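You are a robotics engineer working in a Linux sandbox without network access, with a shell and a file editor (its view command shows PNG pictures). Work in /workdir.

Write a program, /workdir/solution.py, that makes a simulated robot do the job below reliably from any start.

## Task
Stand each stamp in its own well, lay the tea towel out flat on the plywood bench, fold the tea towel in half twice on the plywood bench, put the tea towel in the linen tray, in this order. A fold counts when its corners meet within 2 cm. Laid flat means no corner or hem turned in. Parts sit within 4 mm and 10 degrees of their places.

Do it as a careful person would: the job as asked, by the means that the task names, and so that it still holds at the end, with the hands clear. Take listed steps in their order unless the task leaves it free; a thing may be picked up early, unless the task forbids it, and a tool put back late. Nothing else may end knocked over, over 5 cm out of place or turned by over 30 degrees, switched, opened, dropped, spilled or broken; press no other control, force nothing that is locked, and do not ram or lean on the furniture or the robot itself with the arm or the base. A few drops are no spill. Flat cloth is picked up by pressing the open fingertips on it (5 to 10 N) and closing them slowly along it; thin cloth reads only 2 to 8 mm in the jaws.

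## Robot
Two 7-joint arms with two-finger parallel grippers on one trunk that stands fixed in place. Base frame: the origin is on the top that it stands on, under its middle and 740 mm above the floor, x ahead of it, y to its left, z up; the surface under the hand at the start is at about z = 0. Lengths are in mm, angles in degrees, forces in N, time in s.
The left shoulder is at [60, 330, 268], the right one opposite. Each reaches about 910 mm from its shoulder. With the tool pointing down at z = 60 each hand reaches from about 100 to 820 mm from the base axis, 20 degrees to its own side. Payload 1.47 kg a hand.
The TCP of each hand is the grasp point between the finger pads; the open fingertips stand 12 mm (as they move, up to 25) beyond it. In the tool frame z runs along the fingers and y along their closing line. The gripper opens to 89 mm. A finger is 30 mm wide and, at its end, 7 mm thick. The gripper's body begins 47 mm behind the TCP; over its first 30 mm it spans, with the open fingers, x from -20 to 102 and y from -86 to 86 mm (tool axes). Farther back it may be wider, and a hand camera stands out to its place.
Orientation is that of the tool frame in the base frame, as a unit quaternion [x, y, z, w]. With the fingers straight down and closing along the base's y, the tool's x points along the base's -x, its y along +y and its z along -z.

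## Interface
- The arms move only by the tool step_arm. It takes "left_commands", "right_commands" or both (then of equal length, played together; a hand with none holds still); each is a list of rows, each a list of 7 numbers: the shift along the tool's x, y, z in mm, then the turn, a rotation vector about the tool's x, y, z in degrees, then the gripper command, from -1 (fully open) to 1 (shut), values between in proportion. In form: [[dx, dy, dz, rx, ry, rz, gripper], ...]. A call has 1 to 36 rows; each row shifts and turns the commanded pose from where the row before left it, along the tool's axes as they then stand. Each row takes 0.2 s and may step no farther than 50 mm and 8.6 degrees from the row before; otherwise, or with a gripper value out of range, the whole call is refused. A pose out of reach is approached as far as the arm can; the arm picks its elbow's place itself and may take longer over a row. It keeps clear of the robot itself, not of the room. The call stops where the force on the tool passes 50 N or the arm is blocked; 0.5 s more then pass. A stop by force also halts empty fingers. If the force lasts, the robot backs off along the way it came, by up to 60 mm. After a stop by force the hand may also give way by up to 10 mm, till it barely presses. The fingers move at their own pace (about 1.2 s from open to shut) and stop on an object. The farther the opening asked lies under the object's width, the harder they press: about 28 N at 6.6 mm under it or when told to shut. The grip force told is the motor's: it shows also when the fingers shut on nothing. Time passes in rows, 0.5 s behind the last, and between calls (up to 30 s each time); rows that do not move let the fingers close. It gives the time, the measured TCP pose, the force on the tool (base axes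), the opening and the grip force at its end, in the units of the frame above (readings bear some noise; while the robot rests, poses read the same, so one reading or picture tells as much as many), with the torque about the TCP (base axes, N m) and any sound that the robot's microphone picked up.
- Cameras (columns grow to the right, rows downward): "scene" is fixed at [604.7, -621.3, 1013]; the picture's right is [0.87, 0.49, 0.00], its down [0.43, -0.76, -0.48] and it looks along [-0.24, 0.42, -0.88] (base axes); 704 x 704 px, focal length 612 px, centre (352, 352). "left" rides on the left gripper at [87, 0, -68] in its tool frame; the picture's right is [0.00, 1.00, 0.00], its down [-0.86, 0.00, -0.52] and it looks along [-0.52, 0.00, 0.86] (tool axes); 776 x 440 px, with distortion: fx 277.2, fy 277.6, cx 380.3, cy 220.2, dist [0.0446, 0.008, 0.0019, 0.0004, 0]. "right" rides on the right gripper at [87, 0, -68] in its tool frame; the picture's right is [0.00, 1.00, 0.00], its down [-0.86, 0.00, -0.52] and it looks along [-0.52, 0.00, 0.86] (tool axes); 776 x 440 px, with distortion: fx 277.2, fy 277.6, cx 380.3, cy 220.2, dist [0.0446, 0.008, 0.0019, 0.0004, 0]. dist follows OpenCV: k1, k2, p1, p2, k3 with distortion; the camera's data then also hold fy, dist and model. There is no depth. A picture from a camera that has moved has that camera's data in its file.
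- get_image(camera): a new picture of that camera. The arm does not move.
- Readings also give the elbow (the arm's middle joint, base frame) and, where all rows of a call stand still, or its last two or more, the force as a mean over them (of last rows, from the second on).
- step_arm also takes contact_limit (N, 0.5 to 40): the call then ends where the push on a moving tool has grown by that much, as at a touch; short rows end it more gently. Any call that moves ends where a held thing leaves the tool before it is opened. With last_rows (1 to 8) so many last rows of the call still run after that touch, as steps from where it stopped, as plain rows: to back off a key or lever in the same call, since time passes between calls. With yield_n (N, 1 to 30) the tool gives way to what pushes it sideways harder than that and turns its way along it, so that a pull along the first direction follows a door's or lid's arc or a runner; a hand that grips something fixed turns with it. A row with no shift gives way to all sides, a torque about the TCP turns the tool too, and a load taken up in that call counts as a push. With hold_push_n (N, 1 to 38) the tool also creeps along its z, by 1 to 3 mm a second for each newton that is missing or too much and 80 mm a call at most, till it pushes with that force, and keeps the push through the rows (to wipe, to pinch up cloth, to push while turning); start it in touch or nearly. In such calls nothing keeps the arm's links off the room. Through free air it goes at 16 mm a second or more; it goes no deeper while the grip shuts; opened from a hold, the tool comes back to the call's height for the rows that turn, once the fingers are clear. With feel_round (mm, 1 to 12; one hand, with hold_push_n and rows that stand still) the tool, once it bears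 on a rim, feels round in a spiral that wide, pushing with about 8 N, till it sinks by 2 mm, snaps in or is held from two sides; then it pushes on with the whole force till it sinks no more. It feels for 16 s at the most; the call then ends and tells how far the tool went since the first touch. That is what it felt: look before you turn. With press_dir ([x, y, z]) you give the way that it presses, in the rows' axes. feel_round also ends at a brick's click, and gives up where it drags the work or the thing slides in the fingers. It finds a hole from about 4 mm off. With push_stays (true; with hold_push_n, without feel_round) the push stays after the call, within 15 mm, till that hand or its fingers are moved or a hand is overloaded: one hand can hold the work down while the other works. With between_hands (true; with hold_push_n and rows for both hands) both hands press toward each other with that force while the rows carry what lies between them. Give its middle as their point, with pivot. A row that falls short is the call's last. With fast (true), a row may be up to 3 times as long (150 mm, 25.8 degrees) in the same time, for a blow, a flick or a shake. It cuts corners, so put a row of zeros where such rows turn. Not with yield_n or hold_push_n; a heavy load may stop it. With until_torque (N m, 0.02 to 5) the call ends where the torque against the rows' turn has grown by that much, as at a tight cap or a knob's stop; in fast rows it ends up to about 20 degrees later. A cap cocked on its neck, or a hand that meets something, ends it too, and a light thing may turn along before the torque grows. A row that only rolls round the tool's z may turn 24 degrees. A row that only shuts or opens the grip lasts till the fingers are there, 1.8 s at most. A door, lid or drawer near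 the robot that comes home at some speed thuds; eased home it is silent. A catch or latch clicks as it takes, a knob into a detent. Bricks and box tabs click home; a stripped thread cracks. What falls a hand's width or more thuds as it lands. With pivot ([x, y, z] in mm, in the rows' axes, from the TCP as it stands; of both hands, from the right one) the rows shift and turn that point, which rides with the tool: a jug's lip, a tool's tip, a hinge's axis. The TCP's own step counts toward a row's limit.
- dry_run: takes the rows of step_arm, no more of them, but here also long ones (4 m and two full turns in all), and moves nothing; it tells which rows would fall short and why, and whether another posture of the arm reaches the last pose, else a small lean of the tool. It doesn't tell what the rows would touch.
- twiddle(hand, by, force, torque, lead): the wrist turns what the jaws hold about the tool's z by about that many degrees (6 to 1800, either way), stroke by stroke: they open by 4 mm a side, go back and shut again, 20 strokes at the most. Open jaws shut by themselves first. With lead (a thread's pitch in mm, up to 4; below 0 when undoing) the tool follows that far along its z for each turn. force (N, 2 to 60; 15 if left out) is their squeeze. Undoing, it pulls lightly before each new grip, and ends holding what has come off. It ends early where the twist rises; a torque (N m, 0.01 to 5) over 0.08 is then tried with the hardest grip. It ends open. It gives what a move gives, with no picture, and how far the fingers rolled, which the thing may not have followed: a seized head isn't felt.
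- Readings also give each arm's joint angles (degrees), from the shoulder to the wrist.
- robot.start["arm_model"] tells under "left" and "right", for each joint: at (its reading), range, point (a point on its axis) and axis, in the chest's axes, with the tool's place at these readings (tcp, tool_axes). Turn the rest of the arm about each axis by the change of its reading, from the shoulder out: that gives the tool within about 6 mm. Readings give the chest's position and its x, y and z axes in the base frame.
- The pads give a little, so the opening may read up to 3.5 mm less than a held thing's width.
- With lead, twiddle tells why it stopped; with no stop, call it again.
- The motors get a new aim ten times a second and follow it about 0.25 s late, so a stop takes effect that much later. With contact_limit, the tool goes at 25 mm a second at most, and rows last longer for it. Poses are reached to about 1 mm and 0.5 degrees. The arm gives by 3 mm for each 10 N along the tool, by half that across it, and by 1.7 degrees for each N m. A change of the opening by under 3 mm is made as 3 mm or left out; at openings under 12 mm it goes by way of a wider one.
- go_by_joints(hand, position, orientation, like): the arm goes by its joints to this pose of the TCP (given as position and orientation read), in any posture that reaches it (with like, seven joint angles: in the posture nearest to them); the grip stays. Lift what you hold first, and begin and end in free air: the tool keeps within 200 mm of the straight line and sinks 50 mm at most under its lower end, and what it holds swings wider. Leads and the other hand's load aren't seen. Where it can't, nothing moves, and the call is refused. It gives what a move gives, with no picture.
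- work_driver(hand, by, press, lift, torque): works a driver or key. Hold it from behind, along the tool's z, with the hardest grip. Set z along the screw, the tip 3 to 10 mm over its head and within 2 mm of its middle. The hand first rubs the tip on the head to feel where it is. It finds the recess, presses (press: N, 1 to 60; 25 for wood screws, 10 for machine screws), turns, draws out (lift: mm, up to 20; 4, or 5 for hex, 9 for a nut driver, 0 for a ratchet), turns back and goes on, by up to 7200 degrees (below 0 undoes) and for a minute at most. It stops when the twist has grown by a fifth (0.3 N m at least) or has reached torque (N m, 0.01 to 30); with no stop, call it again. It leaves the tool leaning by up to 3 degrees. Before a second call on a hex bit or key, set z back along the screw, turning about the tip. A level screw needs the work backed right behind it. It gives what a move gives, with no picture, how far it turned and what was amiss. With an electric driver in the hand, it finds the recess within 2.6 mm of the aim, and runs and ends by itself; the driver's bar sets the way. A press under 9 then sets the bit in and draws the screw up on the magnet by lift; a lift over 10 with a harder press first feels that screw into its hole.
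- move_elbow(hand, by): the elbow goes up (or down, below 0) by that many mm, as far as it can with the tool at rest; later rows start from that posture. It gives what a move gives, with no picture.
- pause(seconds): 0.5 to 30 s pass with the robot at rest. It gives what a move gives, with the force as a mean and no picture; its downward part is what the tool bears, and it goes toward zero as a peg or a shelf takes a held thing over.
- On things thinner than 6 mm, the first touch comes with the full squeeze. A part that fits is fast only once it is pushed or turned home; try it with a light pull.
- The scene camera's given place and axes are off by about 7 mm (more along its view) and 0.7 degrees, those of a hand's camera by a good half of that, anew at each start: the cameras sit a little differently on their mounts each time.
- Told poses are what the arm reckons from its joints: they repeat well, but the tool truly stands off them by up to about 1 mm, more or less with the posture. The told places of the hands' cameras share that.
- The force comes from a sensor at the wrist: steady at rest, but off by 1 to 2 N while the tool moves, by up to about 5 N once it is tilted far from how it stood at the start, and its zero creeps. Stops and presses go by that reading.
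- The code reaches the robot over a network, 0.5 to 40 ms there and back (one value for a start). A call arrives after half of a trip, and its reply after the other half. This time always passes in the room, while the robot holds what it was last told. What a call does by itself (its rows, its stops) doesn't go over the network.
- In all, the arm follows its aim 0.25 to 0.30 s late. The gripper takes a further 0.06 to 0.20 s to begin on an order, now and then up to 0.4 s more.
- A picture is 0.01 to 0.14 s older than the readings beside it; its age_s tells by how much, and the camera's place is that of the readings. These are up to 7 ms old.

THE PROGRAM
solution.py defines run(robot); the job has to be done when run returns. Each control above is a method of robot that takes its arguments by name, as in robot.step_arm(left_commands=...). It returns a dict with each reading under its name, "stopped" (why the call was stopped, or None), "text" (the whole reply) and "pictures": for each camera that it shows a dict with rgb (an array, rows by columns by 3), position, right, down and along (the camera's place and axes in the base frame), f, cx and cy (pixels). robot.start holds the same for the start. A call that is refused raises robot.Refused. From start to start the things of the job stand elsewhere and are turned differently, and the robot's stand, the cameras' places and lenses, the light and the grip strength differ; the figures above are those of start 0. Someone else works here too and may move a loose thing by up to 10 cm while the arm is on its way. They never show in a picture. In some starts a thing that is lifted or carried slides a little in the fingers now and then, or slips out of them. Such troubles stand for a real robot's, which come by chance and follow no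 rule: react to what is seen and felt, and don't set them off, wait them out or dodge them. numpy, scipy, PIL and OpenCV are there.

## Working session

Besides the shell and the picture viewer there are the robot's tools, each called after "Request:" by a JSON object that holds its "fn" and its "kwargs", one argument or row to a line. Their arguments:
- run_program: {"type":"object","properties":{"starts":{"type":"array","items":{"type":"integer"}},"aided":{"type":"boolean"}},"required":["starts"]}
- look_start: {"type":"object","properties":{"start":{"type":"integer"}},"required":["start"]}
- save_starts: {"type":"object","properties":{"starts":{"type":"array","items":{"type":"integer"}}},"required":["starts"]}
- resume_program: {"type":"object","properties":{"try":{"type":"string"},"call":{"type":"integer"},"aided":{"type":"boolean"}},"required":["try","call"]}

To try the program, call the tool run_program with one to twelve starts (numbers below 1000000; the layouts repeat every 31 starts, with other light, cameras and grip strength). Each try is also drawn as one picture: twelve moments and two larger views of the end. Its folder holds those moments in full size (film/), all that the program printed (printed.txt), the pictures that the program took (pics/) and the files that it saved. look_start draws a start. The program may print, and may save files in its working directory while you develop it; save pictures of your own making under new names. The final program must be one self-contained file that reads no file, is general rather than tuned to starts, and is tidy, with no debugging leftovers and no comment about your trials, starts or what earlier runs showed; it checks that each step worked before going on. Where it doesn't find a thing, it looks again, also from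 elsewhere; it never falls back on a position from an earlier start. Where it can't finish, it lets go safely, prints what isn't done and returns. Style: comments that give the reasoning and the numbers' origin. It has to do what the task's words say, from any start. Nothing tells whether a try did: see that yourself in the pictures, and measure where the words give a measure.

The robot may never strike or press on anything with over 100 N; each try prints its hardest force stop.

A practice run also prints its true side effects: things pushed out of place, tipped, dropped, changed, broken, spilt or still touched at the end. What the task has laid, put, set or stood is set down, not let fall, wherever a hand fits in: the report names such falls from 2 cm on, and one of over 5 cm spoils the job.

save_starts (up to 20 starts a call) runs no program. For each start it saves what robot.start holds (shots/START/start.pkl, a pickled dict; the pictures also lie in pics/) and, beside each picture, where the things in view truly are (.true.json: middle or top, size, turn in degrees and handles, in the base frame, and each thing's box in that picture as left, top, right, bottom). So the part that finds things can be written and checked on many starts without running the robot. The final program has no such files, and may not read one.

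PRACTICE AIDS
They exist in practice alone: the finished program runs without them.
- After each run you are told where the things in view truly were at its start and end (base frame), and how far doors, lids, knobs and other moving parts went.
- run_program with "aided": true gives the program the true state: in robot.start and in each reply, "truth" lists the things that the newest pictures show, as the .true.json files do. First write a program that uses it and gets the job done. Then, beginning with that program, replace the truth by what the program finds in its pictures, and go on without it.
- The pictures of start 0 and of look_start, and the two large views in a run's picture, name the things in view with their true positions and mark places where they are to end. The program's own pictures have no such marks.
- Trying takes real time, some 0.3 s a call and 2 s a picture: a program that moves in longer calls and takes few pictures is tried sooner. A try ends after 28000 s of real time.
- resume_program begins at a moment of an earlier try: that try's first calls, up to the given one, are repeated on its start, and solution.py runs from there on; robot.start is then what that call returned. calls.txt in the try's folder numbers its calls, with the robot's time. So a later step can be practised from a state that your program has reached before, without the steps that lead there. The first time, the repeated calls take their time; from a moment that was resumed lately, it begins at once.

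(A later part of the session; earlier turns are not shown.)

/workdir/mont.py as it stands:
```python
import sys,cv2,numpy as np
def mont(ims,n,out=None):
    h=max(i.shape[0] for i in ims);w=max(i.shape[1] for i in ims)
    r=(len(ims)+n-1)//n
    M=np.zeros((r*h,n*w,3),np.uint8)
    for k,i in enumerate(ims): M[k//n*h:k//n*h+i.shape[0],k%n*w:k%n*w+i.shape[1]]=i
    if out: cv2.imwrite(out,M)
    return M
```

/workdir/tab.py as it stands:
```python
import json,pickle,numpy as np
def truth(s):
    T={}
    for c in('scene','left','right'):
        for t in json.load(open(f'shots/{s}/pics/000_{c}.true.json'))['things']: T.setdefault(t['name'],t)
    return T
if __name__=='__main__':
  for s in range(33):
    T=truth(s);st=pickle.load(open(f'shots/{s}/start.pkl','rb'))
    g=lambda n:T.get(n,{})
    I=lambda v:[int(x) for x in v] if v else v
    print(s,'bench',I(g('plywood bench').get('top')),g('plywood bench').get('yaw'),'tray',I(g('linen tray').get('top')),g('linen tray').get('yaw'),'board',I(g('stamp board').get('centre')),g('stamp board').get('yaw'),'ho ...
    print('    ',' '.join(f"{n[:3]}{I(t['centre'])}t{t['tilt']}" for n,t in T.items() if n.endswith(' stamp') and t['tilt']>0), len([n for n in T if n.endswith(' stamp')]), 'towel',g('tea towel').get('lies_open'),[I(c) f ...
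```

```bash
cd /workdir && for r in 031 034; do for d in runs/${r}_start*; do echo "== $d"; grep -E "EXP (lay|F1|F2|T |in tray|jaws|laid)|TROUBLE|short" $d/notes.txt | cut -c1-150; done; done; cat f5.py
```

```text
== runs/031_start10
TROUBLE 0 the linen tray wasn't found 304.8
TROUBLE 0 the linen tray wasn't found 312.2
EXP jaws l 2.0 [[6,0,-18]]
EXP jaws r 2.0 [[1,1,-18]]
EXP jaws l 1.6 [[1,0,-22]]
EXP jaws r 2.0 [[4,-2,-24]]
EXP jaws l 2.0 [[4,1,-16]]
EXP jaws r 2.0 [[4,1,-18]]
EXP lay 23 over -3 [1,-6] (5, '[-3,-3]') 694.0
EXP laid [31, 25, 309, 293, 299, 304]
EXP F1 left [11,-5,-2] right [-9,-2,1]
EXP F1seen [332,222] upper-outline [[5,-9],[0,1]] lengths [199,204] [220,218]
EXP jaws l 0.0 [[-22,-37,29],[-11,-27,40]]
EXP jaws r 3.6 []
TROUBLE 1 the fingers didn't get hold of the tea towel 781.1
EXP F1seen [331,222] upper-outline [[7,-12],[0,0]] lengths [207,207] [220,218]
EXP jaws l 2.8 [[-20,-1,-21],[2,0,-3]]
EXP jaws r 3.2 []
EXP lay 34 over 21 [24,18] (3, '[21,2]') 870.1
EXP lay 15 over 0 [-5,4] (3, '[0,-3]') 877.5
EXP laid [25, 12, 48, 34, 43, 32]
EXP F2 D [3,-12,0] A [-1,-11,11] B [-11,8,19] MAX 30
EXP F2seen [230,162] [20, 11, 29, 15, 22, 11]
TROUBLE 2 the linen tray wasn't found 973.8
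EXP F2seen [230,162] [20, 11, 29, 15, 22, 11]
TROUBLE 2 the linen tray wasn't found 996.8
EXP F2seen [230,162] [20, 11, 29, 15, 22, 11]
TROUBLE 2 the linen tray wasn't found 1018.6
EXP F2seen [230,162] [20, 11, 29, 15, 22, 11]
EXP jaws l 4.4 [[22,3,-28],[-1,3,-24],[12,1,-25],[-1,1,-30]]
EXP jaws r 4.8 []
EXP laid [22, 12, 23, 10, 12, 6]
EXP T D [-5,3,0] A [-10,-2,11] B [7,-6,13] MAX 20
EXP in tray 6 [-32.3 -35.8 -12.6   6.6]
TROUBLE 3 the tea towel doesn't lie well in the tray 1112.1
== runs/031_start11
EXP jaws l 1.9 [[7,2,-21]]
EXP jaws r 1.9 [[6,-1,-19]]
EXP jaws l 1.9 [[2,0,-21]]
EXP jaws r 1.9 [[3,-3,-23]]
EXP lay 13 over -1 [-10,9] (5, '[-2,-1]') 636.4
EXP lay 2 over -7 [-14,1] (5, '[-8,-1]') 645.0
EXP laid [37, 34, 297, 305, 304, 301]
EXP F1 left [-4,2,2] right [4,12,25]
EXP F1seen [335,219] upper-outline [[-9,4],[-3,-4]] lengths [205,213] [219,219]
EXP jaws l 0.0 [[21,2,7],[-22,-23,44]]
EXP jaws r 4.3 []
TROUBLE 1 the fingers didn't get hold of the tea towel 729.9
EXP F1seen [334,224] upper-outline [[8,0],[0,-2]] lengths [228,212] [219,219]
EXP jaws l 3.1 [[6,2,-25],[-4,2,-9]]
EXP jaws r 9.6 []
EXP lay 34 over 2 False (0, 0) 819.1
EXP laid [17, 6, 37, 32, 40, 28]
EXP F2 D [-2,4,-1] A [13,19,10] B [6,-1,18] MAX 25
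EXP F2seen [232,168] [20, 4, 25, 22, 23, 20]
EXP jaws l 4.3 [[16,2,-31],[0,4,-32],[-3,1,-13],[-7,1,-14]]
EXP jaws r 6.5 []
EXP laid [12, 5, 27, 19, 24, 20]
EXP T D [5,-1,-3] A [23,20,4] B [-2,22,4] MAX 30
EXP in tray 6 [-14.8 -23.1 -22.5 -27. ]
== runs/031_start12
EXP jaws l 1.9 [[7,0,-19]]
EXP jaws r 1.9 [[2,0,-19]]
EXP jaws l 1.6 [[0,0,-22]]
EXP jaws r 3.5 [[3,1,-22]]
EXP lay 23 over -2 [-11,8] (5, '[-2,4]') 566.1
EXP laid [31, 35, 298, 307, 306, 302]
EXP F1 left [-3,2,2] right [10,-1,0]
EXP F1seen [327,218] upper-outline [[-1,4],[-4,-1]] lengths [208,215] [218,222]
EXP jaws l 10.5 [[-10,-3,-20],[-36,-27,33]]
EXP jaws r 3.5 []
EXP lay 34 over 2 False (0, 0) 662.7
EXP laid [194, 5, 24, 198, 28, 194]
EXP F2 D [1,4,-2] A [35,-8,5] B [-116,-159,-2] MAX 213
TROUBLE 2 the tea towel doesn't lie folded 692.7
TROUBLE 0 the tea towel couldn't be laid flat 980.1
== runs/031_start18
TROUBLE diamond stopped in row 7 (left hand): the held thing left the tool; the commanded pose is now the measured one [ 326.4  377.5  140.1 -162.6   
EXP jaws l 1.6 [[9,0,-15]]
EXP jaws r 2.1 [[2,0,-21]]
EXP jaws l 1.6 [[0,0,-21]]
EXP jaws r 2.1 [[4,-3,-20]]
EXP lay 13 over -11 [-18,-4] (5, '[-12,1]') 578.6
EXP laid [29, 33, 298, 308, 304, 304]
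EXP F1 left [-1,1,2] right [7,-2,1]
EXP F1seen [334,219] upper-outline [[0,4],[-1,-1]] lengths [212,214] [217,220]
EXP jaws l 0.0 [[-9,-30,28],[-30,-25,42]]
EXP jaws r 4.4 []
TROUBLE 1 the fingers didn't get hold of the tea towel 667.2
EXP F1seen [329,223] upper-outline [[2,-2],[-1,-1]] lengths [224,215] [217,220]
EXP jaws l 2.8 [[13,1,-23],[-15,0,-3]]
EXP jaws r 4.8 []
EXP lay 34 over 27 [26,28] (2, '[27,25]') 755.1
EXP lay 9 over 8 [2,15] (3, '[6,25]') 763.0
EXP lay 3 over 4 [-4,13] (2, '[4,26]') 770.5
EXP laid [20, 7, 33, 14, 32, 13]
EXP F2 D [5,3,-2] A [41,4,2] B [31,-11,16] MAX 41
EXP F2seen [222,168] [22, 7, 42, 34, 36, 36]
EXP jaws l 4.4 [[-16,-8,20],[37,6,-8],[6,-34,58],[17,-19,52]]
EXP jaws r 11.3 []
     short time: 913.5 left_position: [205.9, -304.7, 266.2] left_orientation: [0.839, -0.299, 0.084, 0.447] left_force: [2.3, -5.6, 2.3] left_torque:
TROUBLE 2 the left arm fell short 914.3
TROUBLE 2 the tea towel doesn't lie folded 945.2
     short time: 1075.8 left_position: [405.5, -209.2, 62.7] left_orientation: [0.999, 0.037, 0.001, -0.001] left_force: [1.2, 1.1, 0.5] left_torque: 
TROUBLE 0 the tea towel couldn't be laid flat 1247.1
== runs/031_start22
TROUBLE triangle no handle in the jaws [ 582.2  385.4   65.  -170.    -0.    -0.     0. ]
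EXP jaws l 2.0 [[0,0,-20]]
EXP jaws r 2.0 [[0,0,-22]]
EXP jaws l 2.0 [[1,1,-20]]
EXP jaws r 1.5 [[-2,0,-21]]
EXP jaws l 2.0 [[0,0,-18]]
EXP jaws r 2.0 [[1,0,-21]]
EXP lay 13 over -13 [-22,-4] (5, '[-13,2]') 755.8
EXP laid [22, 29, 308, 297, 301, 306]
EXP F1 left [-6,5,1] right [7,1,0]
EXP F1seen [328,221] upper-outline [[-2,3],[-2,-8]] lengths [209,210] [217,218]
EXP jaws l 2.0 [[11,1,-4],[-30,-24,26]]
EXP jaws r 4.8 []
EXP lay 34 over 2 False (0, 0) 850.7
EXP laid [7, 228, 241, 34, 40, 238]
EXP F2 D [-4,6,-1] A [31,-13,0] B [-149,-188,-1] MAX 251
TROUBLE 2 the tea towel doesn't lie folded 875.7
TROUBLE 0 the tea towel couldn't be laid flat 1152.6
== runs/031_start27
EXP jaws l 2.0 [[8,-1,-22]]
EXP jaws r 2.0 [[7,-2,-20]]
EXP jaws l 2.0 [[5,1,-25]]
EXP jaws r 2.0 [[3,0,-18]]
EXP lay 23 over -7 [0,-13] (5, '[-7,0]') 604.0
EXP lay 28 over -3 [4,-10] (5, '[-4,1]') 612.6
EXP laid [31, 33, 297, 307, 305, 302]
EXP F1 left [8,-1,0] right [-7,-1,1]
EXP F1seen [329,220] upper-outline [[0,-6],[0,1]] lengths [214,221] [218,218]
EXP jaws l 2.8 [[6,0,-28],[9,1,-23]]
EXP jaws r 2.8 []
EXP lay 34 over 32 [29,35] (3, '[33,-10]') 711.5
EXP lay 4 over 10 [13,8] (2, '[10,-9]') 719.1
EXP lay -4 over -6 [-3,-8] (2, '[-6,-9]') 726.6
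EXP lay 4 over 3 [5,1] (2, '[3,-10]') 734.0
EXP laid [8, 5, 52, 53, 55, 49]
EXP F2 D [-2,-8,-1] A [1,-8,8] B [-4,-1,20] MAX 22
TROUBLE 2 the tea towel doesn't lie folded 761.4
     short time: 851.7 left_position: [506.8, 20.5, 62.0] left_orientation: [0.935, 0.353, -0.004, -0.001] left_force: [-0.3, -0.4, -0.5] left_torque:
TROUBLE 0 the tea towel couldn't be laid flat 1019.0
== runs/031_start29
TROUBLE 0 the linen tray wasn't found 362.3
TROUBLE 0 the linen tray wasn't found 370.1
TROUBLE 0 the linen tray wasn't found 378.5
TROUBLE 0 the linen tray wasn't found 385.3
TROUBLE 0 the linen tray wasn't found 392.1
TROUBLE 0 the linen tray wasn't found 399.1
TROUBLE 0 the linen tray wasn't found 405.9
== runs/031_start3
TROUBLE hexagon no handle in the jaws [ 532.8  114.7   65.  -189.9   -1.8    0.     0. ]
EXP jaws l 12.2 [[-11,-5,-21]]
EXP jaws r 1.9 [[6,1,-15]]
EXP jaws l 1.9 [[-7,-1,-6]]
EXP jaws r 1.9 [[4,-2,-25]]
EXP lay 23 over -6 [-13,1] (5, '[-7,6]') 604.9
EXP laid [32, 35, 293, 304, 306, 293]
EXP F1 left [-17,-8,3] right [1,-5,3]
EXP F1seen [330,219] upper-outline [[-4,2],[-13,-10]] lengths [226,206] [216,218]
EXP jaws l 2.9 [[0,0,-37],[2,0,-17]]
EXP jaws r 3.2 []
EXP lay 34 over 29 [26,33] (3, '[29,13]') 704.5
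EXP lay 7 over 3 [-1,7] (3, '[2,13]') 712.2
EXP laid [19, 23, 47, 32, 41, 34]
EXP F2 D [14,19,-2] A [26,27,6] B [-49,14,5] MAX 76
TROUBLE 2 the tea towel doesn't lie folded 767.6
TROUBLE 0 the fingers didn't get hold of the tea towel 916.7
TROUBLE 0 the tea towel couldn't be laid flat 1054.9
== runs/031_start4
TROUBLE triangle the triangle stamp is no longer where it was [ 612.4  279.8  118.2 -180.1    0.     0.1   48. ]
TROUBLE oblong stopped in row 5 (left hand): the held thing left the tool; the commanded pose is now the measured one [556.9 257.7 100.5 -89.7 -16.7  
EXP jaws l 1.7 [[-3,-1,-24]]
EXP jaws r 2.3 [[3,0,-18]]
EXP jaws l 2.0 [[2,2,-21]]
EXP jaws r 2.0 [[0,0,-20]]
EXP lay 13 over -6 [3,-14] (5, '[-6,6]') 883.2
EXP lay 7 over -8 [-2,-15] (5, '[-9,5]') 893.0
EXP laid [30, 29, 309, 296, 303, 305]
EXP F1 left [8,-6,10] right [-6,-3,1]
EXP F1seen [332,219] upper-outline [[1,-5],[0,1]] lengths [198,212] [219,217]
EXP jaws l 0.0 [[-28,-30,28],[-15,-23,39]]
EXP jaws r 4.0 []
TROUBLE 1 the fingers didn't get hold of the tea towel 980.1
EXP F1seen [330,221] upper-outline [[4,-9],[1,1]] lengths [209,208] [219,217]
EXP jaws l 3.6 [[-19,0,-21],[-8,0,-7]]
EXP jaws r 2.6 []
EXP lay 34 over 24 [17,30] (3, '[24,-8]') 1071.6
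EXP lay 12 over 11 [6,17] (3, '[12,-9]') 1079.2
EXP lay 3 over -19 [-33,-5] (3, '[-19,-10]') 1086.8
EXP lay 24 over 10 [7,13] (3, '[10,-8]') 1094.3
EXP laid [18, 12, 43, 23, 34, 29]
EXP F2 D [3,-10,-5] A [-3,-15,13] B [-9,1,20] MAX 29
EXP F2seen [225,166] [19, 10, 29, 21, 23, 19]
EXP jaws l 7.9 [[22,-24,16],[4,-18,13],[-21,-50,10],[-24,-43,9]]
EXP jaws r 5.3 []
EXP laid [21, 8, 87, 69, 86, 70]
EXP T D [-6,11,0] A [69,22,6] B [75,34,20] MAX 86
EXP in tray 6 [-28.5  21.3  21.1 -32.5]
TROUBLE 3 the tea towel doesn't lie well in the tray 1251.5
== runs/031_start6
EXP jaws l 10.8 [[-7,-5,-21]]
EXP jaws r 2.0 [[6,0,-18]]
EXP jaws l 11.6 [[-18,3,-13]]
EXP jaws r 2.0 [[5,0,-16]]
EXP jaws l 2.0 [[1,0,-19]]
EXP jaws r 2.0 [[6,1,-17]]
EXP lay 13 over -12 [-18,-5] (5, '[-12,5]') 821.6
EXP laid [25, 29, 299, 307, 306, 302]
EXP F1 left [0,0,4] right [12,1,5]
EXP F1seen [335,218] upper-outline [[-1,1],[-1,2]] lengths [206,214] [216,220]
EXP jaws l 2.0 [[18,0,-4],[-25,-31,41]]
EXP jaws r 4.0 []
EXP lay 34 over 2 False (0, 0) 917.4
EXP laid [201, 4, 50, 196, 52, 193]
EXP F2 D [2,2,-3] A [63,-10,7] B [-99,-167,3] MAX 225
TROUBLE 2 the tea towel doesn't lie folded 952.0
TROUBLE 0 the tea towel couldn't be laid flat 1237.2
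== runs/031_start7
EXP jaws l 12.1 [[-12,-5,-21]]
EXP jaws r 2.0 [[6,0,-15]]
EXP jaws l 2.0 [[0,0,-21]]
EXP jaws r 2.4 [[2,-1,-20]]
EXP lay 13 over -11 [-19,-1] (5, '[-11,5]') 607.1
EXP laid [28, 33, 299, 307, 304, 304]
EXP F1 left [-3,5,9] right [16,4,4]
EXP F1seen [337,221] upper-outline [[3,2],[1,2]] lengths [209,215] [218,220]
EXP jaws l 5.9 [[0,-2,-16],[-25,-29,42]]
EXP jaws r 3.3 []
EXP lay 34 over 2 False (0, 0) 708.1
EXP laid [232, 8, 46, 208, 53, 208]
EXP F2 D [-6,3,-8] A [72,-8,-6] B [-111,-176,-7] MAX 248
TROUBLE 2 the tea towel doesn't lie folded 734.1
TROUBLE 0 the fingers didn't get hold of the tea towel 859.3
TROUBLE 0 the fingers didn't get hold of the tea towel 899.0
TROUBLE 0 the fingers didn't get hold of the tea towel 935.2
TROUBLE 0 the tea towel couldn't be laid flat 1013.4
== runs/031_start8
TROUBLE triangle stopped in row 6 (left hand): the held thing left the tool; the commanded pose is now the measured one [ 415.8  284.9  139.6 -189.9  
TROUBLE square stopped in row 7 (left hand): the held thing left the tool; the commanded pose is now the measured one [ 397.8  235.5  139.8 -191.8    
TROUBLE 0 the linen tray wasn't found 423.0
TROUBLE 0 the linen tray wasn't found 429.9
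TROUBLE 0 the linen tray wasn't found 437.3
TROUBLE 0 the linen tray wasn't found 444.4
TROUBLE 0 the linen tray wasn't found 451.5
TROUBLE 0 the linen tray wasn't found 458.5
TROUBLE 0 the linen tray wasn't found 465.8
== runs/034_start0
EXP jaws l 2.0 [[5,0,-20]]
EXP jaws r 2.0 [[0,-1,-20]]
EXP jaws l 1.6 [[-2,0,-24]]
EXP jaws r 1.6 [[-2,-1,-23]]
EXP lay 11 over -10 [-18,-1] (5, '[-10,4]') 356.4
EXP laid [33, 34, 301, 307, 308, 303]
EXP F1 left [-3,2,1] right [5,0,5]
EXP F1seen [332,220] fold [9,-4] true-est [[3,-2],[2,3]]
EXP jaws l 2.9 [[-2,2,-35],[0,1,-25]]
EXP jaws r 1.6 []
EXP lay 24 over -13 [-13,-14] (3, '[-13,-9]') 451.0
EXP laid [12, 3, 42, 37, 43, 36]
EXP F2 D [-1,4,-1] A [-8,18,4] B [-6,1,4] MAX 20
TROUBLE 2 stopped in row 2 (left hand): the arm was blocked (forearm on something outside); the commanded pose is now the measured 474.2
EXP F2seen [226,159] [17, 4, 21, 8, 17, 8] true-est [[10,0],[-7,5],[-3,10],[-7,12]] 5
EXP jaws l 3.6 [[7,3,-32],[-9,5,-31],[-11,2,-39],[-14,3,-41]]
EXP jaws r 11.2 []
     short time: 562.5 left_position: [238.0, -404.5, 265.4] left_orientation: [0.866, -0.249, 0.181, 0.395] left_force: [0.7, -3.8, -1.3] left_torque
TROUBLE 2 the left arm fell short 563.3
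TROUBLE 2 the tea towel doesn't lie folded 657.0
TROUBLE 0 the fingers didn't get hold of the tea towel 821.0
TROUBLE 0 the tea towel couldn't be laid flat 917.3
== runs/034_start1
EXP jaws l 1.7 [[3,-2,-21]]
EXP jaws r 2.3 [[2,-1,-23]]
EXP jaws l 2.0 [[1,0,-23]]
EXP jaws r 1.7 [[0,1,-19]]
EXP lay 11 over -7 [1,-14] (5, '[-7,3]') 358.3
EXP lay 4 over -10 [-2,-18] (5, '[-11,3]') 367.1
EXP laid [38, 32, 301, 308, 309, 303]
EXP F1 left [0,-4,6] right [-6,-4,1]
EXP F1seen [333,216] fold [-4,6] true-est [[-6,-6],[-5,-2]]
EXP jaws l 2.3 [[-11,0,-27],[-2,0,-16]]
EXP jaws r 8.9 []
EXP lay 24 over 2 [-7,15] (3, '[2,-3]') 468.9
EXP laid [18, 11, 31, 39, 36, 30]
EXP F2 D [5,-17,0] A [-2,-6,3] B [-7,2,2] MAX 23
EXP F2seen [224,171] [18, 10, 7, 23, 8, 13] true-est [[1,9],[-16,16],[2,1],[-6,8]] 6
     short time: 564.6 left_position: [680.1, 63.2, 21.1] left_orientation: [0.882, -0.003, 0.001, 0.471] left_force: [1.7, -5.2, 10.8] left_torque: [
EXP jaws l 8.2 [[-8,-5,-35],[-18,-21,-35],[4,-2,-24],[-8,-3,-31]]
EXP jaws r 2.6 []
EXP laid [115, 17, 6, 108, 21, 110]
EXP T D [-42,-126,0] A [-2,-5,2] B [9,-20,3] MAX 132
EXP in tray 6 [-25.6 -32.5 -28.6 -23.4]
== runs/034_start10
TROUBLE 0 the tea towel didn't slide to the edge 168.3
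EXP jaws l 2.0 [[4,2,-19]]
EXP jaws r 2.0 [[3,1,-19]]
EXP jaws l 2.0 [[0,0,-21]]
EXP jaws r 2.0 [[5,-2,-24]]
EXP lay 11 over -17 [-27,-7] (5, '[-18,2]') 402.6
     short time: 408.8 left_position: [585.7, 39.6, 48.2] left_orientation: [0.926, -0.003, 0.009, 0.378] left_force: [7.2, 1.9, 21.8] left_torque: [0
TROUBLE 0 the left arm fell short 409.8
     short time: 414.7 left_position: [567.2, 66.7, 117.2] left_orientation: [0.922, 0.003, -0.007, 0.387] left_force: [0.8, 0.4, 0.1] left_torque: [-
EXP jaws l 2.4 [[-8,0,-16],[0,0,-24]]
EXP jaws r 2.4 [[7,-2,-23],[-16,0,-28]]
TROUBLE 0 the tea towel couldn't be laid flat 762.3
== runs/034_start12
TROUBLE 0 the tea towel didn't slide to the edge 127.7
EXP jaws l 1.6 [[1,1,-17]]
EXP jaws r 1.6 [[4,1,-24]]
EXP jaws l 1.6 [[-2,0,-22]]
EXP jaws r 1.9 [[4,-2,-23]]
EXP lay 11 over -16 [-28,-2] (5, '[-15,1]') 370.1
EXP laid [29, 31, 298, 304, 303, 302]
EXP F1 left [-2,5,2] right [9,-2,0]
EXP F1seen [327,224] fold [12,-6] true-est [[37,8],[-4,3]]
EXP jaws l 2.4 [[-7,1,-39],[-4,0,-24]]
EXP jaws r 1.6 []
EXP lay 32 over -2 [2,-6] (3, '[-1,-12]') 467.3
     short time: 473.1 left_position: [281.7, 11.1, 54.1] left_orientation: [-0.365, 0.845, -0.358, -0.156] left_force: [-0.5, -4.1, 0.2] left_torque:
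TROUBLE 1 the left arm fell short 473.9
     short time: 477.0 left_position: [282.4, 13.0, 56.3] left_orientation: [-0.369, 0.846, -0.352, -0.155] left_force: [-0.3, 1.3, 0.2] left_torque: 
     short time: 479.4 left_position: [282.3, 12.8, 56.3] left_orientation: [-0.369, 0.846, -0.352, -0.155] left_force: [-0.5, 1.5, 0.2] left_torque: 
TROUBLE 1 the left arm fell short 480.2
     short time: 481.3 left_position: [282.2, 12.8, 56.3] left_orientation: [-0.369, 0.846, -0.352, -0.156] left_force: [-0.4, 1.2, 0.0] left_torque: 
     short time: 483.7 left_position: [282.2, 12.8, 56.3] left_orientation: [-0.369, 0.846, -0.352, -0.155] left_force: [-0.4, 1.2, 0.1] left_torque: 
TROUBLE 1 the left arm fell short 484.5
     short time: 485.4 left_position: [282.3, 12.9, 56.3] left_orientation: [-0.369, 0.846, -0.352, -0.156] left_force: [-0.3, 1.2, 0.4] left_torque: 
     short time: 487.8 left_position: [282.2, 12.8, 56.3] left_orientation: [-0.369, 0.846, -0.352, -0.155] left_force: [-0.4, 1.1, 0.3] left_torque: 
TROUBLE 1 the left arm fell short 488.5
     short time: 489.4 left_position: [282.3, 12.9, 56.3] left_orientation: [-0.369, 0.846, -0.352, -0.156] left_force: [-0.3, 1.2, 0.1] left_torque: 
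     short time: 491.8 left_position: [282.2, 12.8, 56.3] left_orientation: [-0.369, 0.846, -0.352, -0.155] left_force: [-0.3, 1.0, 0.2] left_torque: 
TROUBLE 1 the left arm fell short 492.6
     short time: 493.5 left_position: [282.2, 12.8, 56.3] left_orientation: [-0.369, 0.846, -0.352, -0.156] left_force: [-0.6, 1.2, 0.0] left_torque: 
     short time: 495.9 left_position: [282.2, 12.8, 56.3] left_orientation: [-0.369, 0.846, -0.352, -0.155] left_force: [-0.4, 0.9, 0.4] left_torque: 
TROUBLE 1 the left arm fell short 496.7
     short time: 497.6 left_position: [282.2, 12.8, 56.3] left_orientation: [-0.369, 0.846, -0.352, -0.156] left_force: [-0.4, 1.0, 0.3] left_torque: 
     short time: 500.0 left_position: [282.2, 12.8, 56.3] left_orientation: [-0.369, 0.846, -0.352, -0.155] left_force: [-0.5, 1.1, 0.2] left_torque: 
END ['the left arm fell short', "the hands aren't parked: the left arm fell short"] 500.8
== runs/034_start17
EXP jaws l 1.5 [[13,-1,-16]]
EXP jaws r 2.0 [[3,1,-18]]
EXP jaws l 1.5 [[-2,-1,-21]]
EXP jaws r 2.0 [[6,1,-18]]
EXP lay 11 over -16 [-23,-8] (5, '[-16,4]') 286.7
EXP laid [26, 33, 298, 306, 304, 302]
EXP F1 left [-9,-2,19] right [5,0,0]
EXP F1seen [333,218] fold [9,-4] true-est [[7,-1],[0,3]]
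EXP jaws l 2.8 [[-3,1,-32],[0,0,-21]]
EXP jaws r 3.2 []
EXP lay 32 over 0 [2,-1] (3, '[0,-9]') 384.5
EXP laid [13, 7, 37, 35, 38, 31]
EXP F2 D [-1,7,-1] A [4,15,8] B [3,-3,7] MAX 18
TROUBLE 2 stopped in row 2 (left hand): the arm was blocked; the commanded pose is now the measured one 398.6
TROUBLE 2 stopped in row 2 (left hand): the arm was blocked; the commanded pose is now the measured one 399.6
TROUBLE 2 stopped in row 2 (left hand): the arm was blocked; the commanded pose is now the measured one 400.6
TROUBLE 2 stopped in row 2 (left hand): the arm was blocked (forearm on something outside); the commanded pose is now the measured 408.3
EXP F2seen [228,159] [19, 7, 18, 12, 13, 7] true-est [[12,4],[-7,6],[2,2],[-5,4]] 6
EXP jaws l 6.4 [[9,3,-35],[-9,4,-33],[-3,0,-32],[-9,0,-33]]
EXP jaws r 5.6 []
EXP laid [15, 8, 16, 8, 9, 2]
EXP T D [8,-4,-1] A [16,-2,5] B [0,-2,4] MAX 16
EXP in tray 6 [-27.6 -33.3 -27.7 -26.8]
== runs/034_start18
EXP jaws l 2.3 [[-17,-1,-14]]
EXP jaws r 1.6 [[7,0,-12]]
EXP jaws l 2.1 [[-12,0,-9]]
EXP jaws r 2.1 [[2,-2,-22]]
EXP jaws l 2.1 [[-25,0,-16]]
EXP jaws r 2.1 [[1,0,-22]]
EXP lay 11 over -12 [-7,-16] (5, '[-11,3]') 404.9
EXP laid [33, 40, 308, 297, 307, 302]
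EXP F1 left [-24,1,4] right [-4,2,2]
EXP F1seen [329,220] fold [-2,4] true-est [[6,-13],[0,2]]
EXP jaws l 2.8 [[-2,1,-30],[-3,2,-26]]
EXP jaws r 2.3 []
EXP lay 40 over 1 [5,-3] (3, '[1,10]') 502.6
     short time: 506.6 left_position: [282.9, 51.7, 67.2] left_orientation: [-0.451, 0.801, -0.341, -0.195] left_force: [-1.0, -14.4, 1.3] left_torque
TROUBLE 1 the left arm fell short 507.6
     short time: 512.9 left_position: [283.1, 93.6, 164.5] left_orientation: [-0.45, 0.807, -0.335, -0.184] left_force: [0.2, 0.4, 1.3] left_torque: [
TROUBLE 1 the tea towel doesn't lie folded 531.4
TROUBLE 0 the fingers didn't get hold of the tea towel 711.9
     short time: 749.6 left_position: [399.9, 220.2, 299.0] left_orientation: [0.867, -0.499, -0.002, 0.001] left_force: [0.0, 0.9, 0.6] left_torque: 
TROUBLE 0 the right arm fell short 750.4
TROUBLE 0 the tea towel couldn't be laid flat 879.1
== runs/034_start22
EXP jaws l 2.0 [[0,0,-21]]
EXP jaws r 2.0 [[0,0,-23]]
EXP jaws l 1.5 [[-2,0,-22]]
EXP jaws r 1.5 [[-1,1,-20]]
EXP lay 11 over -15 [-3,-26] (5, '[-15,0]') 353.3
EXP laid [31, 32, 300, 311, 309, 305]
EXP F1 left [10,-2,1] right [-1,1,2]
EXP F1seen [332,220] fold [-5,4] true-est [[-1,0],[-4,-1]]
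EXP jaws l 2.4 [[-5,0,-21],[-4,1,-18]]
EXP jaws r 2.4 []
EXP lay 32 over 0 [0,0] (3, '[0,5]') 452.1
EXP laid [11, 2, 28, 30, 29, 28]
EXP F2 D [1,-10,-1] A [6,-14,2] B [3,-10,4] MAX 15
EXP F2seen [222,163] [10, 4, 14, 5, 11, 6] true-est [[7,-2],[-3,1],[-3,2],[-5,6]] 6
EXP jaws l 4.3 [[3,3,-31],[-9,3,-31],[-4,5,-32],[-11,5,-38]]
EXP jaws r 6.4 []
EXP laid [10, 11, 15, 6, 5, 7]
EXP T D [-10,2,-1] A [-15,6,2] B [-10,-3,4] MAX 16
EXP in tray 6 [-29.7 -36.3 -19.1 -23.4]
== runs/034_start27
     short time: 166.2 left_position: [522.0, 95.6, 325.7] left_orientation: [0.771, 0.637, 0.001, -0.002] left_force: [-0.2, -0.2, -0.1] left_torque:
TROUBLE 0 the left arm fell short 167.8
     short time: 168.9 left_position: [523.1, 98.6, 361.5] left_orientation: [0.771, 0.637, 0.0, -0.003] left_force: [-0.2, -0.2, -0.2] left_torque: [
     short time: 170.7 left_position: [521.0, 110.9, 387.8] left_orientation: [0.771, 0.637, -0.002, 0.002] left_force: [-0.4, -0.1, -0.2] left_torque
TROUBLE 0 the fingers didn't get hold of the tea towel 339.3
TROUBLE 0 the fingers didn't get hold of the tea towel 369.2
TROUBLE 0 the tea towel couldn't be laid flat 390.1
== runs/034_start3
EXP jaws l 6.7 [[-10,-4,-20]]
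EXP jaws r 1.9 [[6,0,-14]]
EXP jaws l 1.9 [[-3,0,-8]]
EXP jaws r 1.9 [[4,-1,-24]]
EXP lay 11 over -19 [-26,-11] (5, '[-19,5]') 343.5
EXP laid [30, 27, 292, 308, 306, 295]
EXP F1 left [-10,-9,2] right [13,-3,0]
EXP F1seen [335,219] fold [9,-5] true-est [[13,1],[-1,1]]
EXP jaws l 2.9 [[-3,0,-39],[-3,0,-23]]
EXP jaws r 0.0 []
TROUBLE 1 the fingers didn't get hold of the tea towel 430.0
EXP F1seen [335,218] fold [7,-5] true-est [[12,1],[-1,2]]
EXP jaws l 2.6 [[-6,1,-36],[-5,1,-18]]
EXP jaws r 1.6 []
EXP lay 24 over -12 False (1, '[-18,-8]') 516.7
EXP laid [17, 14, 40, 37, 44, 30]
EXP F2 D [10,10,-2] A [-1,27,15] B [7,-5,13] MAX 33
EXP F2seen [227,160] [33, 13, 30, 20, 27, 14] true-est [[16,-9],[-14,5],[1,7],[-10,-1]] 5
EXP jaws l 3.8 [[16,5,-29],[-16,6,-31],[-2,3,-37],[-3,5,-34]]
EXP jaws r 10.2 []
EXP laid [31, 3, 19, 15, 18, 13]
EXP T D [4,1,-2] A [16,-6,5] B [-13,-5,6] MAX 29
EXP in tray 6 [  3.2 -43.4 -18.6  20.7]
TROUBLE 3 the tea towel doesn't lie well in the tray 675.9
== runs/034_start4
TROUBLE 0 the fingers didn't get hold of the tea towel 146.1
TROUBLE 0 the tea towel couldn't be laid flat 372.2
== runs/034_start6
EXP jaws l 2.0 [[2,1,-21]]
EXP jaws r 2.0 [[6,0,-21]]
EXP jaws l 1.6 [[1,0,-25]]
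EXP jaws r 2.0 [[4,0,-19]]
EXP lay 11 over -14 [-20,-6] (5, '[-14,9]') 374.8
EXP laid [25, 35, 301, 307, 304, 306]
EXP F1 left [-8,7,3] right [12,5,12]
EXP F1seen [333,223] fold [11,-4] true-est [[7,-1],[1,1]]
EXP jaws l 2.8 [[-6,2,-38],[2,2,-21]]
EXP jaws r 2.4 []
EXP lay 24 over 0 [5,-5] (3, '[1,-13]') 471.4
     short time: 478.2 left_position: [271.5, 10.6, 42.9] left_orientation: [-0.269, 0.883, -0.368, -0.112] left_force: [0.3, -3.8, 0.2] left_torque: 
TROUBLE 1 the left arm fell short 479.2
TROUBLE 1 the tea towel doesn't lie folded 498.4
TROUBLE 0 the tea towel couldn't be laid flat 758.6
== runs/034_start7
TROUBLE 0 stopped in row 4 (right hand): the held thing left the tool; the commanded pose is now the measured one 127.8
     short time: 237.7 left_position: [465.9, -28.4, 325.6] left_orientation: [0.627, 0.779, -0.001, -0.003] left_force: [0.2, -0.1, 0.0] left_torque:
TROUBLE 0 the left arm fell short 238.6
     short time: 239.5 left_position: [465.3, -27.6, 332.9] left_orientation: [0.623, 0.782, 0.0, -0.003] left_force: [0.2, 0.0, -0.1] left_torque: [-
     short time: 241.0 left_position: [464.7, -26.3, 343.4] left_orientation: [0.623, 0.782, -0.001, -0.002] left_force: [0.2, 0.2, -0.2] left_torque:
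TROUBLE 0 the tea towel couldn't be laid flat 401.5
from fake import *
import traceback
V='-p' in sys.argv
G['say']=G['note']=(print if V else lambda *a:None)
W={}
def shapes_of(sheet,marks): return np.column_stack([sheet.point(marks[:,:2]),marks[:,2],np.ones(len(marks))*1.1])
class Seen:
    def __init__(s):
        s.shapes=W['shapes'].copy();s.places=s.shapes[:,:2];s.known=np.ones(len(s.places),bool);s.shares=s.shapes[:,3];c=W['out'];s.overhangs=c[:,0].max()>W['F']-8
        m,_,y=cv2.minAreaRect(np.float32(c));y=nearest(y,0,90);s.box=np.array(m),y,np.ptp(turned(c,-y),axis=0)
    def box_end(s,a): c=W['out'];c=c[np.argsort(-a*c[:,0])[:2]];return c[np.argsort(-c[:,1])]
    def hem(s,col): return s.box_end(1 if s.places[5*col,0]>s.places[17,0] else -1)
    def flatness(s): W['n']+=1;return 99 if W['n']<3 else 3
def put(sheet,marks,low,high): W['shapes']=shapes_of(sheet,marks);W['out']=sheet.point(np.array([low,[low[0],high[1]],high,[high[0],low[1]]],float))
sl=Cloth.slide
def slide(s,points,yaw,opening,layers,legs,marks,force=5):
    X['name']='slide%d'%layers;sl(s,points,yaw,opening,layers,legs,marks,force);m=np.mean(list(points.values()),0);d=np.sum(legs,0)
    W['shapes'][:,:2]=m+d[:2]+turned(W['shapes'][:,:2]-m,d[2]);W['out']=m+d[:2]+turned(W['out']-m,d[2])
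Cloth.slide=slide
TowelJob.look=lambda s,ahead=390.,layers=1:(s.look_down(LEFT,np.array([ahead,s.lane]),-270,480 if layers==1 else 430),Seen())[1]
def ft(s): s.look_down(RIGHT,W['tray'][0],-90);s.tray=(W['tray'][0]+s.tray_shift,*W['tray'][1:])
TowelJob.find_tray=ft
A.look=lambda s,h:None;A.force=lambda s,h:np.zeros(3)
G['whole_shapes']=lambda v,l:W['shapes'];G['snap']=lambda a,tag,c:tw_(tag);G['picture']=G['jaws']=G['order']=G['report']=lambda *a:None
Pattern.measure_fold=lambda s,a,b:None;G['pair_error']=lambda p:[0]
lo=TowelJob.fold
def lay(s,layers,lying,held):
    X['name']='lay%d'%layers;P=s.pattern;guess=sheet_through(lying[0],s.at(20,200),-1 if layers==1 else 1);g=Sheet(guess.middle+[5,12],guess.yaw+2,guess.face);top=sheet_through(held[0],g.point(lying[0]),1)
    W['shapes']=np.vstack([shapes_of(g,lying[1]),shapes_of(top,held[1])]);lo(s,layers,lying,held)
    if layers==1: put(top,P.part((1,3),(-2,2)),[0,-154],[219,154])
    else: put(top,P.part((1,3),(-2,-1)),[0,-154],[219,0])
    X['name']='after%d'%layers
TowelJob.fold=lay
def tw_(tag,**k):
    if tag=='low': X['name']='low';put(Sheet([W['F']+15-219,W['T'].lane],2,-1),PRINT,-TOWEL/2,TOWEL/2)
    if tag=='held': X['name']='held'
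    if tag=='overtray': X['name']='tray'
G['tw']=tw_
TowelJob.check_tray=lambda s:s.look_down(RIGHT,s.tray[0],-90,400);G['spot_tray']=lambda v,a,b:((a,0,TRAY_SIZE),.6)
sq=TowelJob.square_up
def squ(s,seen,far,near):
    X['name']='square';d=np.array([0,25]);r=sq(s,seen,far+d/2,near-d/2);X['name']='aftersq';return r
TowelJob.square_up=squ
st=A.step
def step(s,paths,**o):
    st(s,paths,**o)
    for h in paths: E.append(s.k[h].elbow*[1,SIDE[h],1])
A.step=step
for s in (range(31) if sys.argv[1]=='all' else map(int,sys.argv[1].split(','))):
    E=[];t=truth(s);b=np.array(t['stamp board']['centre'][:2]);a=A();tr=t['linen tray'];X['name']='start'
    T=TowelJob(Cloth(a),[(b,0.0,BOARD_SIZE),(b-[70,0],0.0,HOLDER_SIZE)]);W.update(T=T,n=0,F=b[0]+199,tray=(np.array((tr.get('top') or tr['centre'])[:2]),nearest(tr['yaw']+90,0,180),TRAY_SIZE));T.front=W['F']
    put(Sheet([W['F']-25-219,-70],6,1),PRINT,-TOWEL/2,TOWEL/2);X['rounds']=1
    print('start',s);r=T.run();T.cloth.park(SIDE);print('   ',r,'lane',int(T.lane),'shift',I(T.tray_shift),'rows',a.rowsn,'elbow x min',int(np.min(E,0)[0]),'y max',int(np.max(E,0)[1]),'wall',b[1]+355)
```

```bash
cd /workdir && cat fake.py; cat kin.py 2>/dev/null | head -120; cat dev.py
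```

```text
# fake.py: run the experiment's later phases against a kinematic dummy, to catch plain errors
import sys,types,numpy as np
src=open('/workdir/solution.py').read();G={};exec(compile(src,'solution.py','exec'),G)
from dev import load,truth
from ik import Arm
globals().update({k:v for k,v in G.items() if k[0]!='_' and k!='load'})
class A(G['Arms']):
    def __init__(s):
        s.poses={h:PARKED[h].copy() for h in PARKED};s.mount={h:np.zeros(6) for h in PARKED};s.now={'stopped':None,'time':0};s.rowsn=0
        s.robot=types.SimpleNamespace(get_image=lambda camera:LOG.append({}));s.k={h:Arm(h) for h in PARKED}
        for h in PARKED:
            t,R=s.k[h].fk(s.k[h].q)[:2];p0=pose_of(t,R,easy_yaw(h,t)+s.k[h].q[6]*SIDE[h],89)
            for u in np.linspace(0,1,40): p=p0+(PARKED[h]-p0)*u;s.k[h].go(p[:3],tool_axes(p))
    def width(s,h): return 4.0
    def step(s,paths,**o):
        bad={}
        for h,p in paths.items():
            for q in p:
                e=s.k[h].go(q[:3],tool_axes(q));el=s.k[h].elbow
                if h==LEFT and el[1]>385: print('   WALL',X.get('name'),np.int32(q[:6]).tolist(),np.int32(el).tolist()) if '-w' in sys.argv else 0
                if e[0]>2 or e[1]>1.5 or el[0]<-100: bad[h]=(np.int32(changed(q,back=-TIP)[:6]).tolist(),np.int32(e).tolist(),np.int32(s.k[h].q).tolist(),np.int32(el).tolist())
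            s.poses[h]=np.array(p[-1]);s.rowsn+=len(p)/len(paths)+2.5/len(paths)
        if '-v' in sys.argv: print(X.get('name'),*[(h[0],np.int32(s.tip(h)).tolist(),np.int32(s.poses[h][3:]).tolist(),np.int32(s.k[h].q).tolist(),np.int32(s.k[h].elbow).tolist()) for h in paths])
        if bad: print('   BAD',X.get('name'),bad)
    def raise_elbow(s,h):
        here=s.pose(h);reach=(here[:3]-WRIST*tool_axes(here)[:,2])[:2]-SHOULDER[h];s.k[h].go(here[:3],tool_axes(here))
        e=s.k[h].elbow[:2]-SHOULDER[h];a=turned(e,-bearing(reach))[1]
        if abs(a)>50 or h==LEFT and min(a,e[1])>18: s.k[h].raise_elbow();s.rowsn+=5
    def wound(s,h): return abs(s.k[h].q[2])>55
    def unwind(s,h,aim):
        easy,sign=easy_yaw(h,aim),SIDE[h];s.k[h].q=np.array([-sign*(easy+180),-10,0,120,0,70,sign*(aim[3]-easy)],float);s.k[h].go(aim[:3],tool_axes(aim),40);s.poses[h]=changed(aim,opening=s.poses[h][6])
        if '-v' in sys.argv: print('UNWOUND',h,np.int32(s.k[h].q))
import glob,pickle,time,json,os,sys
from mont import mont
for _f in sorted(glob.glob('/workdir/src/[0-8]*.py')): exec(compile(open(_f).read(),_f,'exec'),globals())
np.set_printoptions(precision=2,suppress=True,linewidth=200)
from tab import truth
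S8=[2,3,4,6,8,9,18,20,25,28]
def log(s,r=8): return pickle.load(open(f'/workdir/runs/{r:03d}_start{s}/log.pkl','rb'))

def load(r,s):
    L=pickle.load(open(f'/workdir/runs/{r:03d}_start{s}/log.pkl','rb'))
    for l in L:
        if l['pic']['rgb'].ndim<3: l['pic']['rgb']=cv2.imdecode(l['pic']['rgb'],1)
    return L
```

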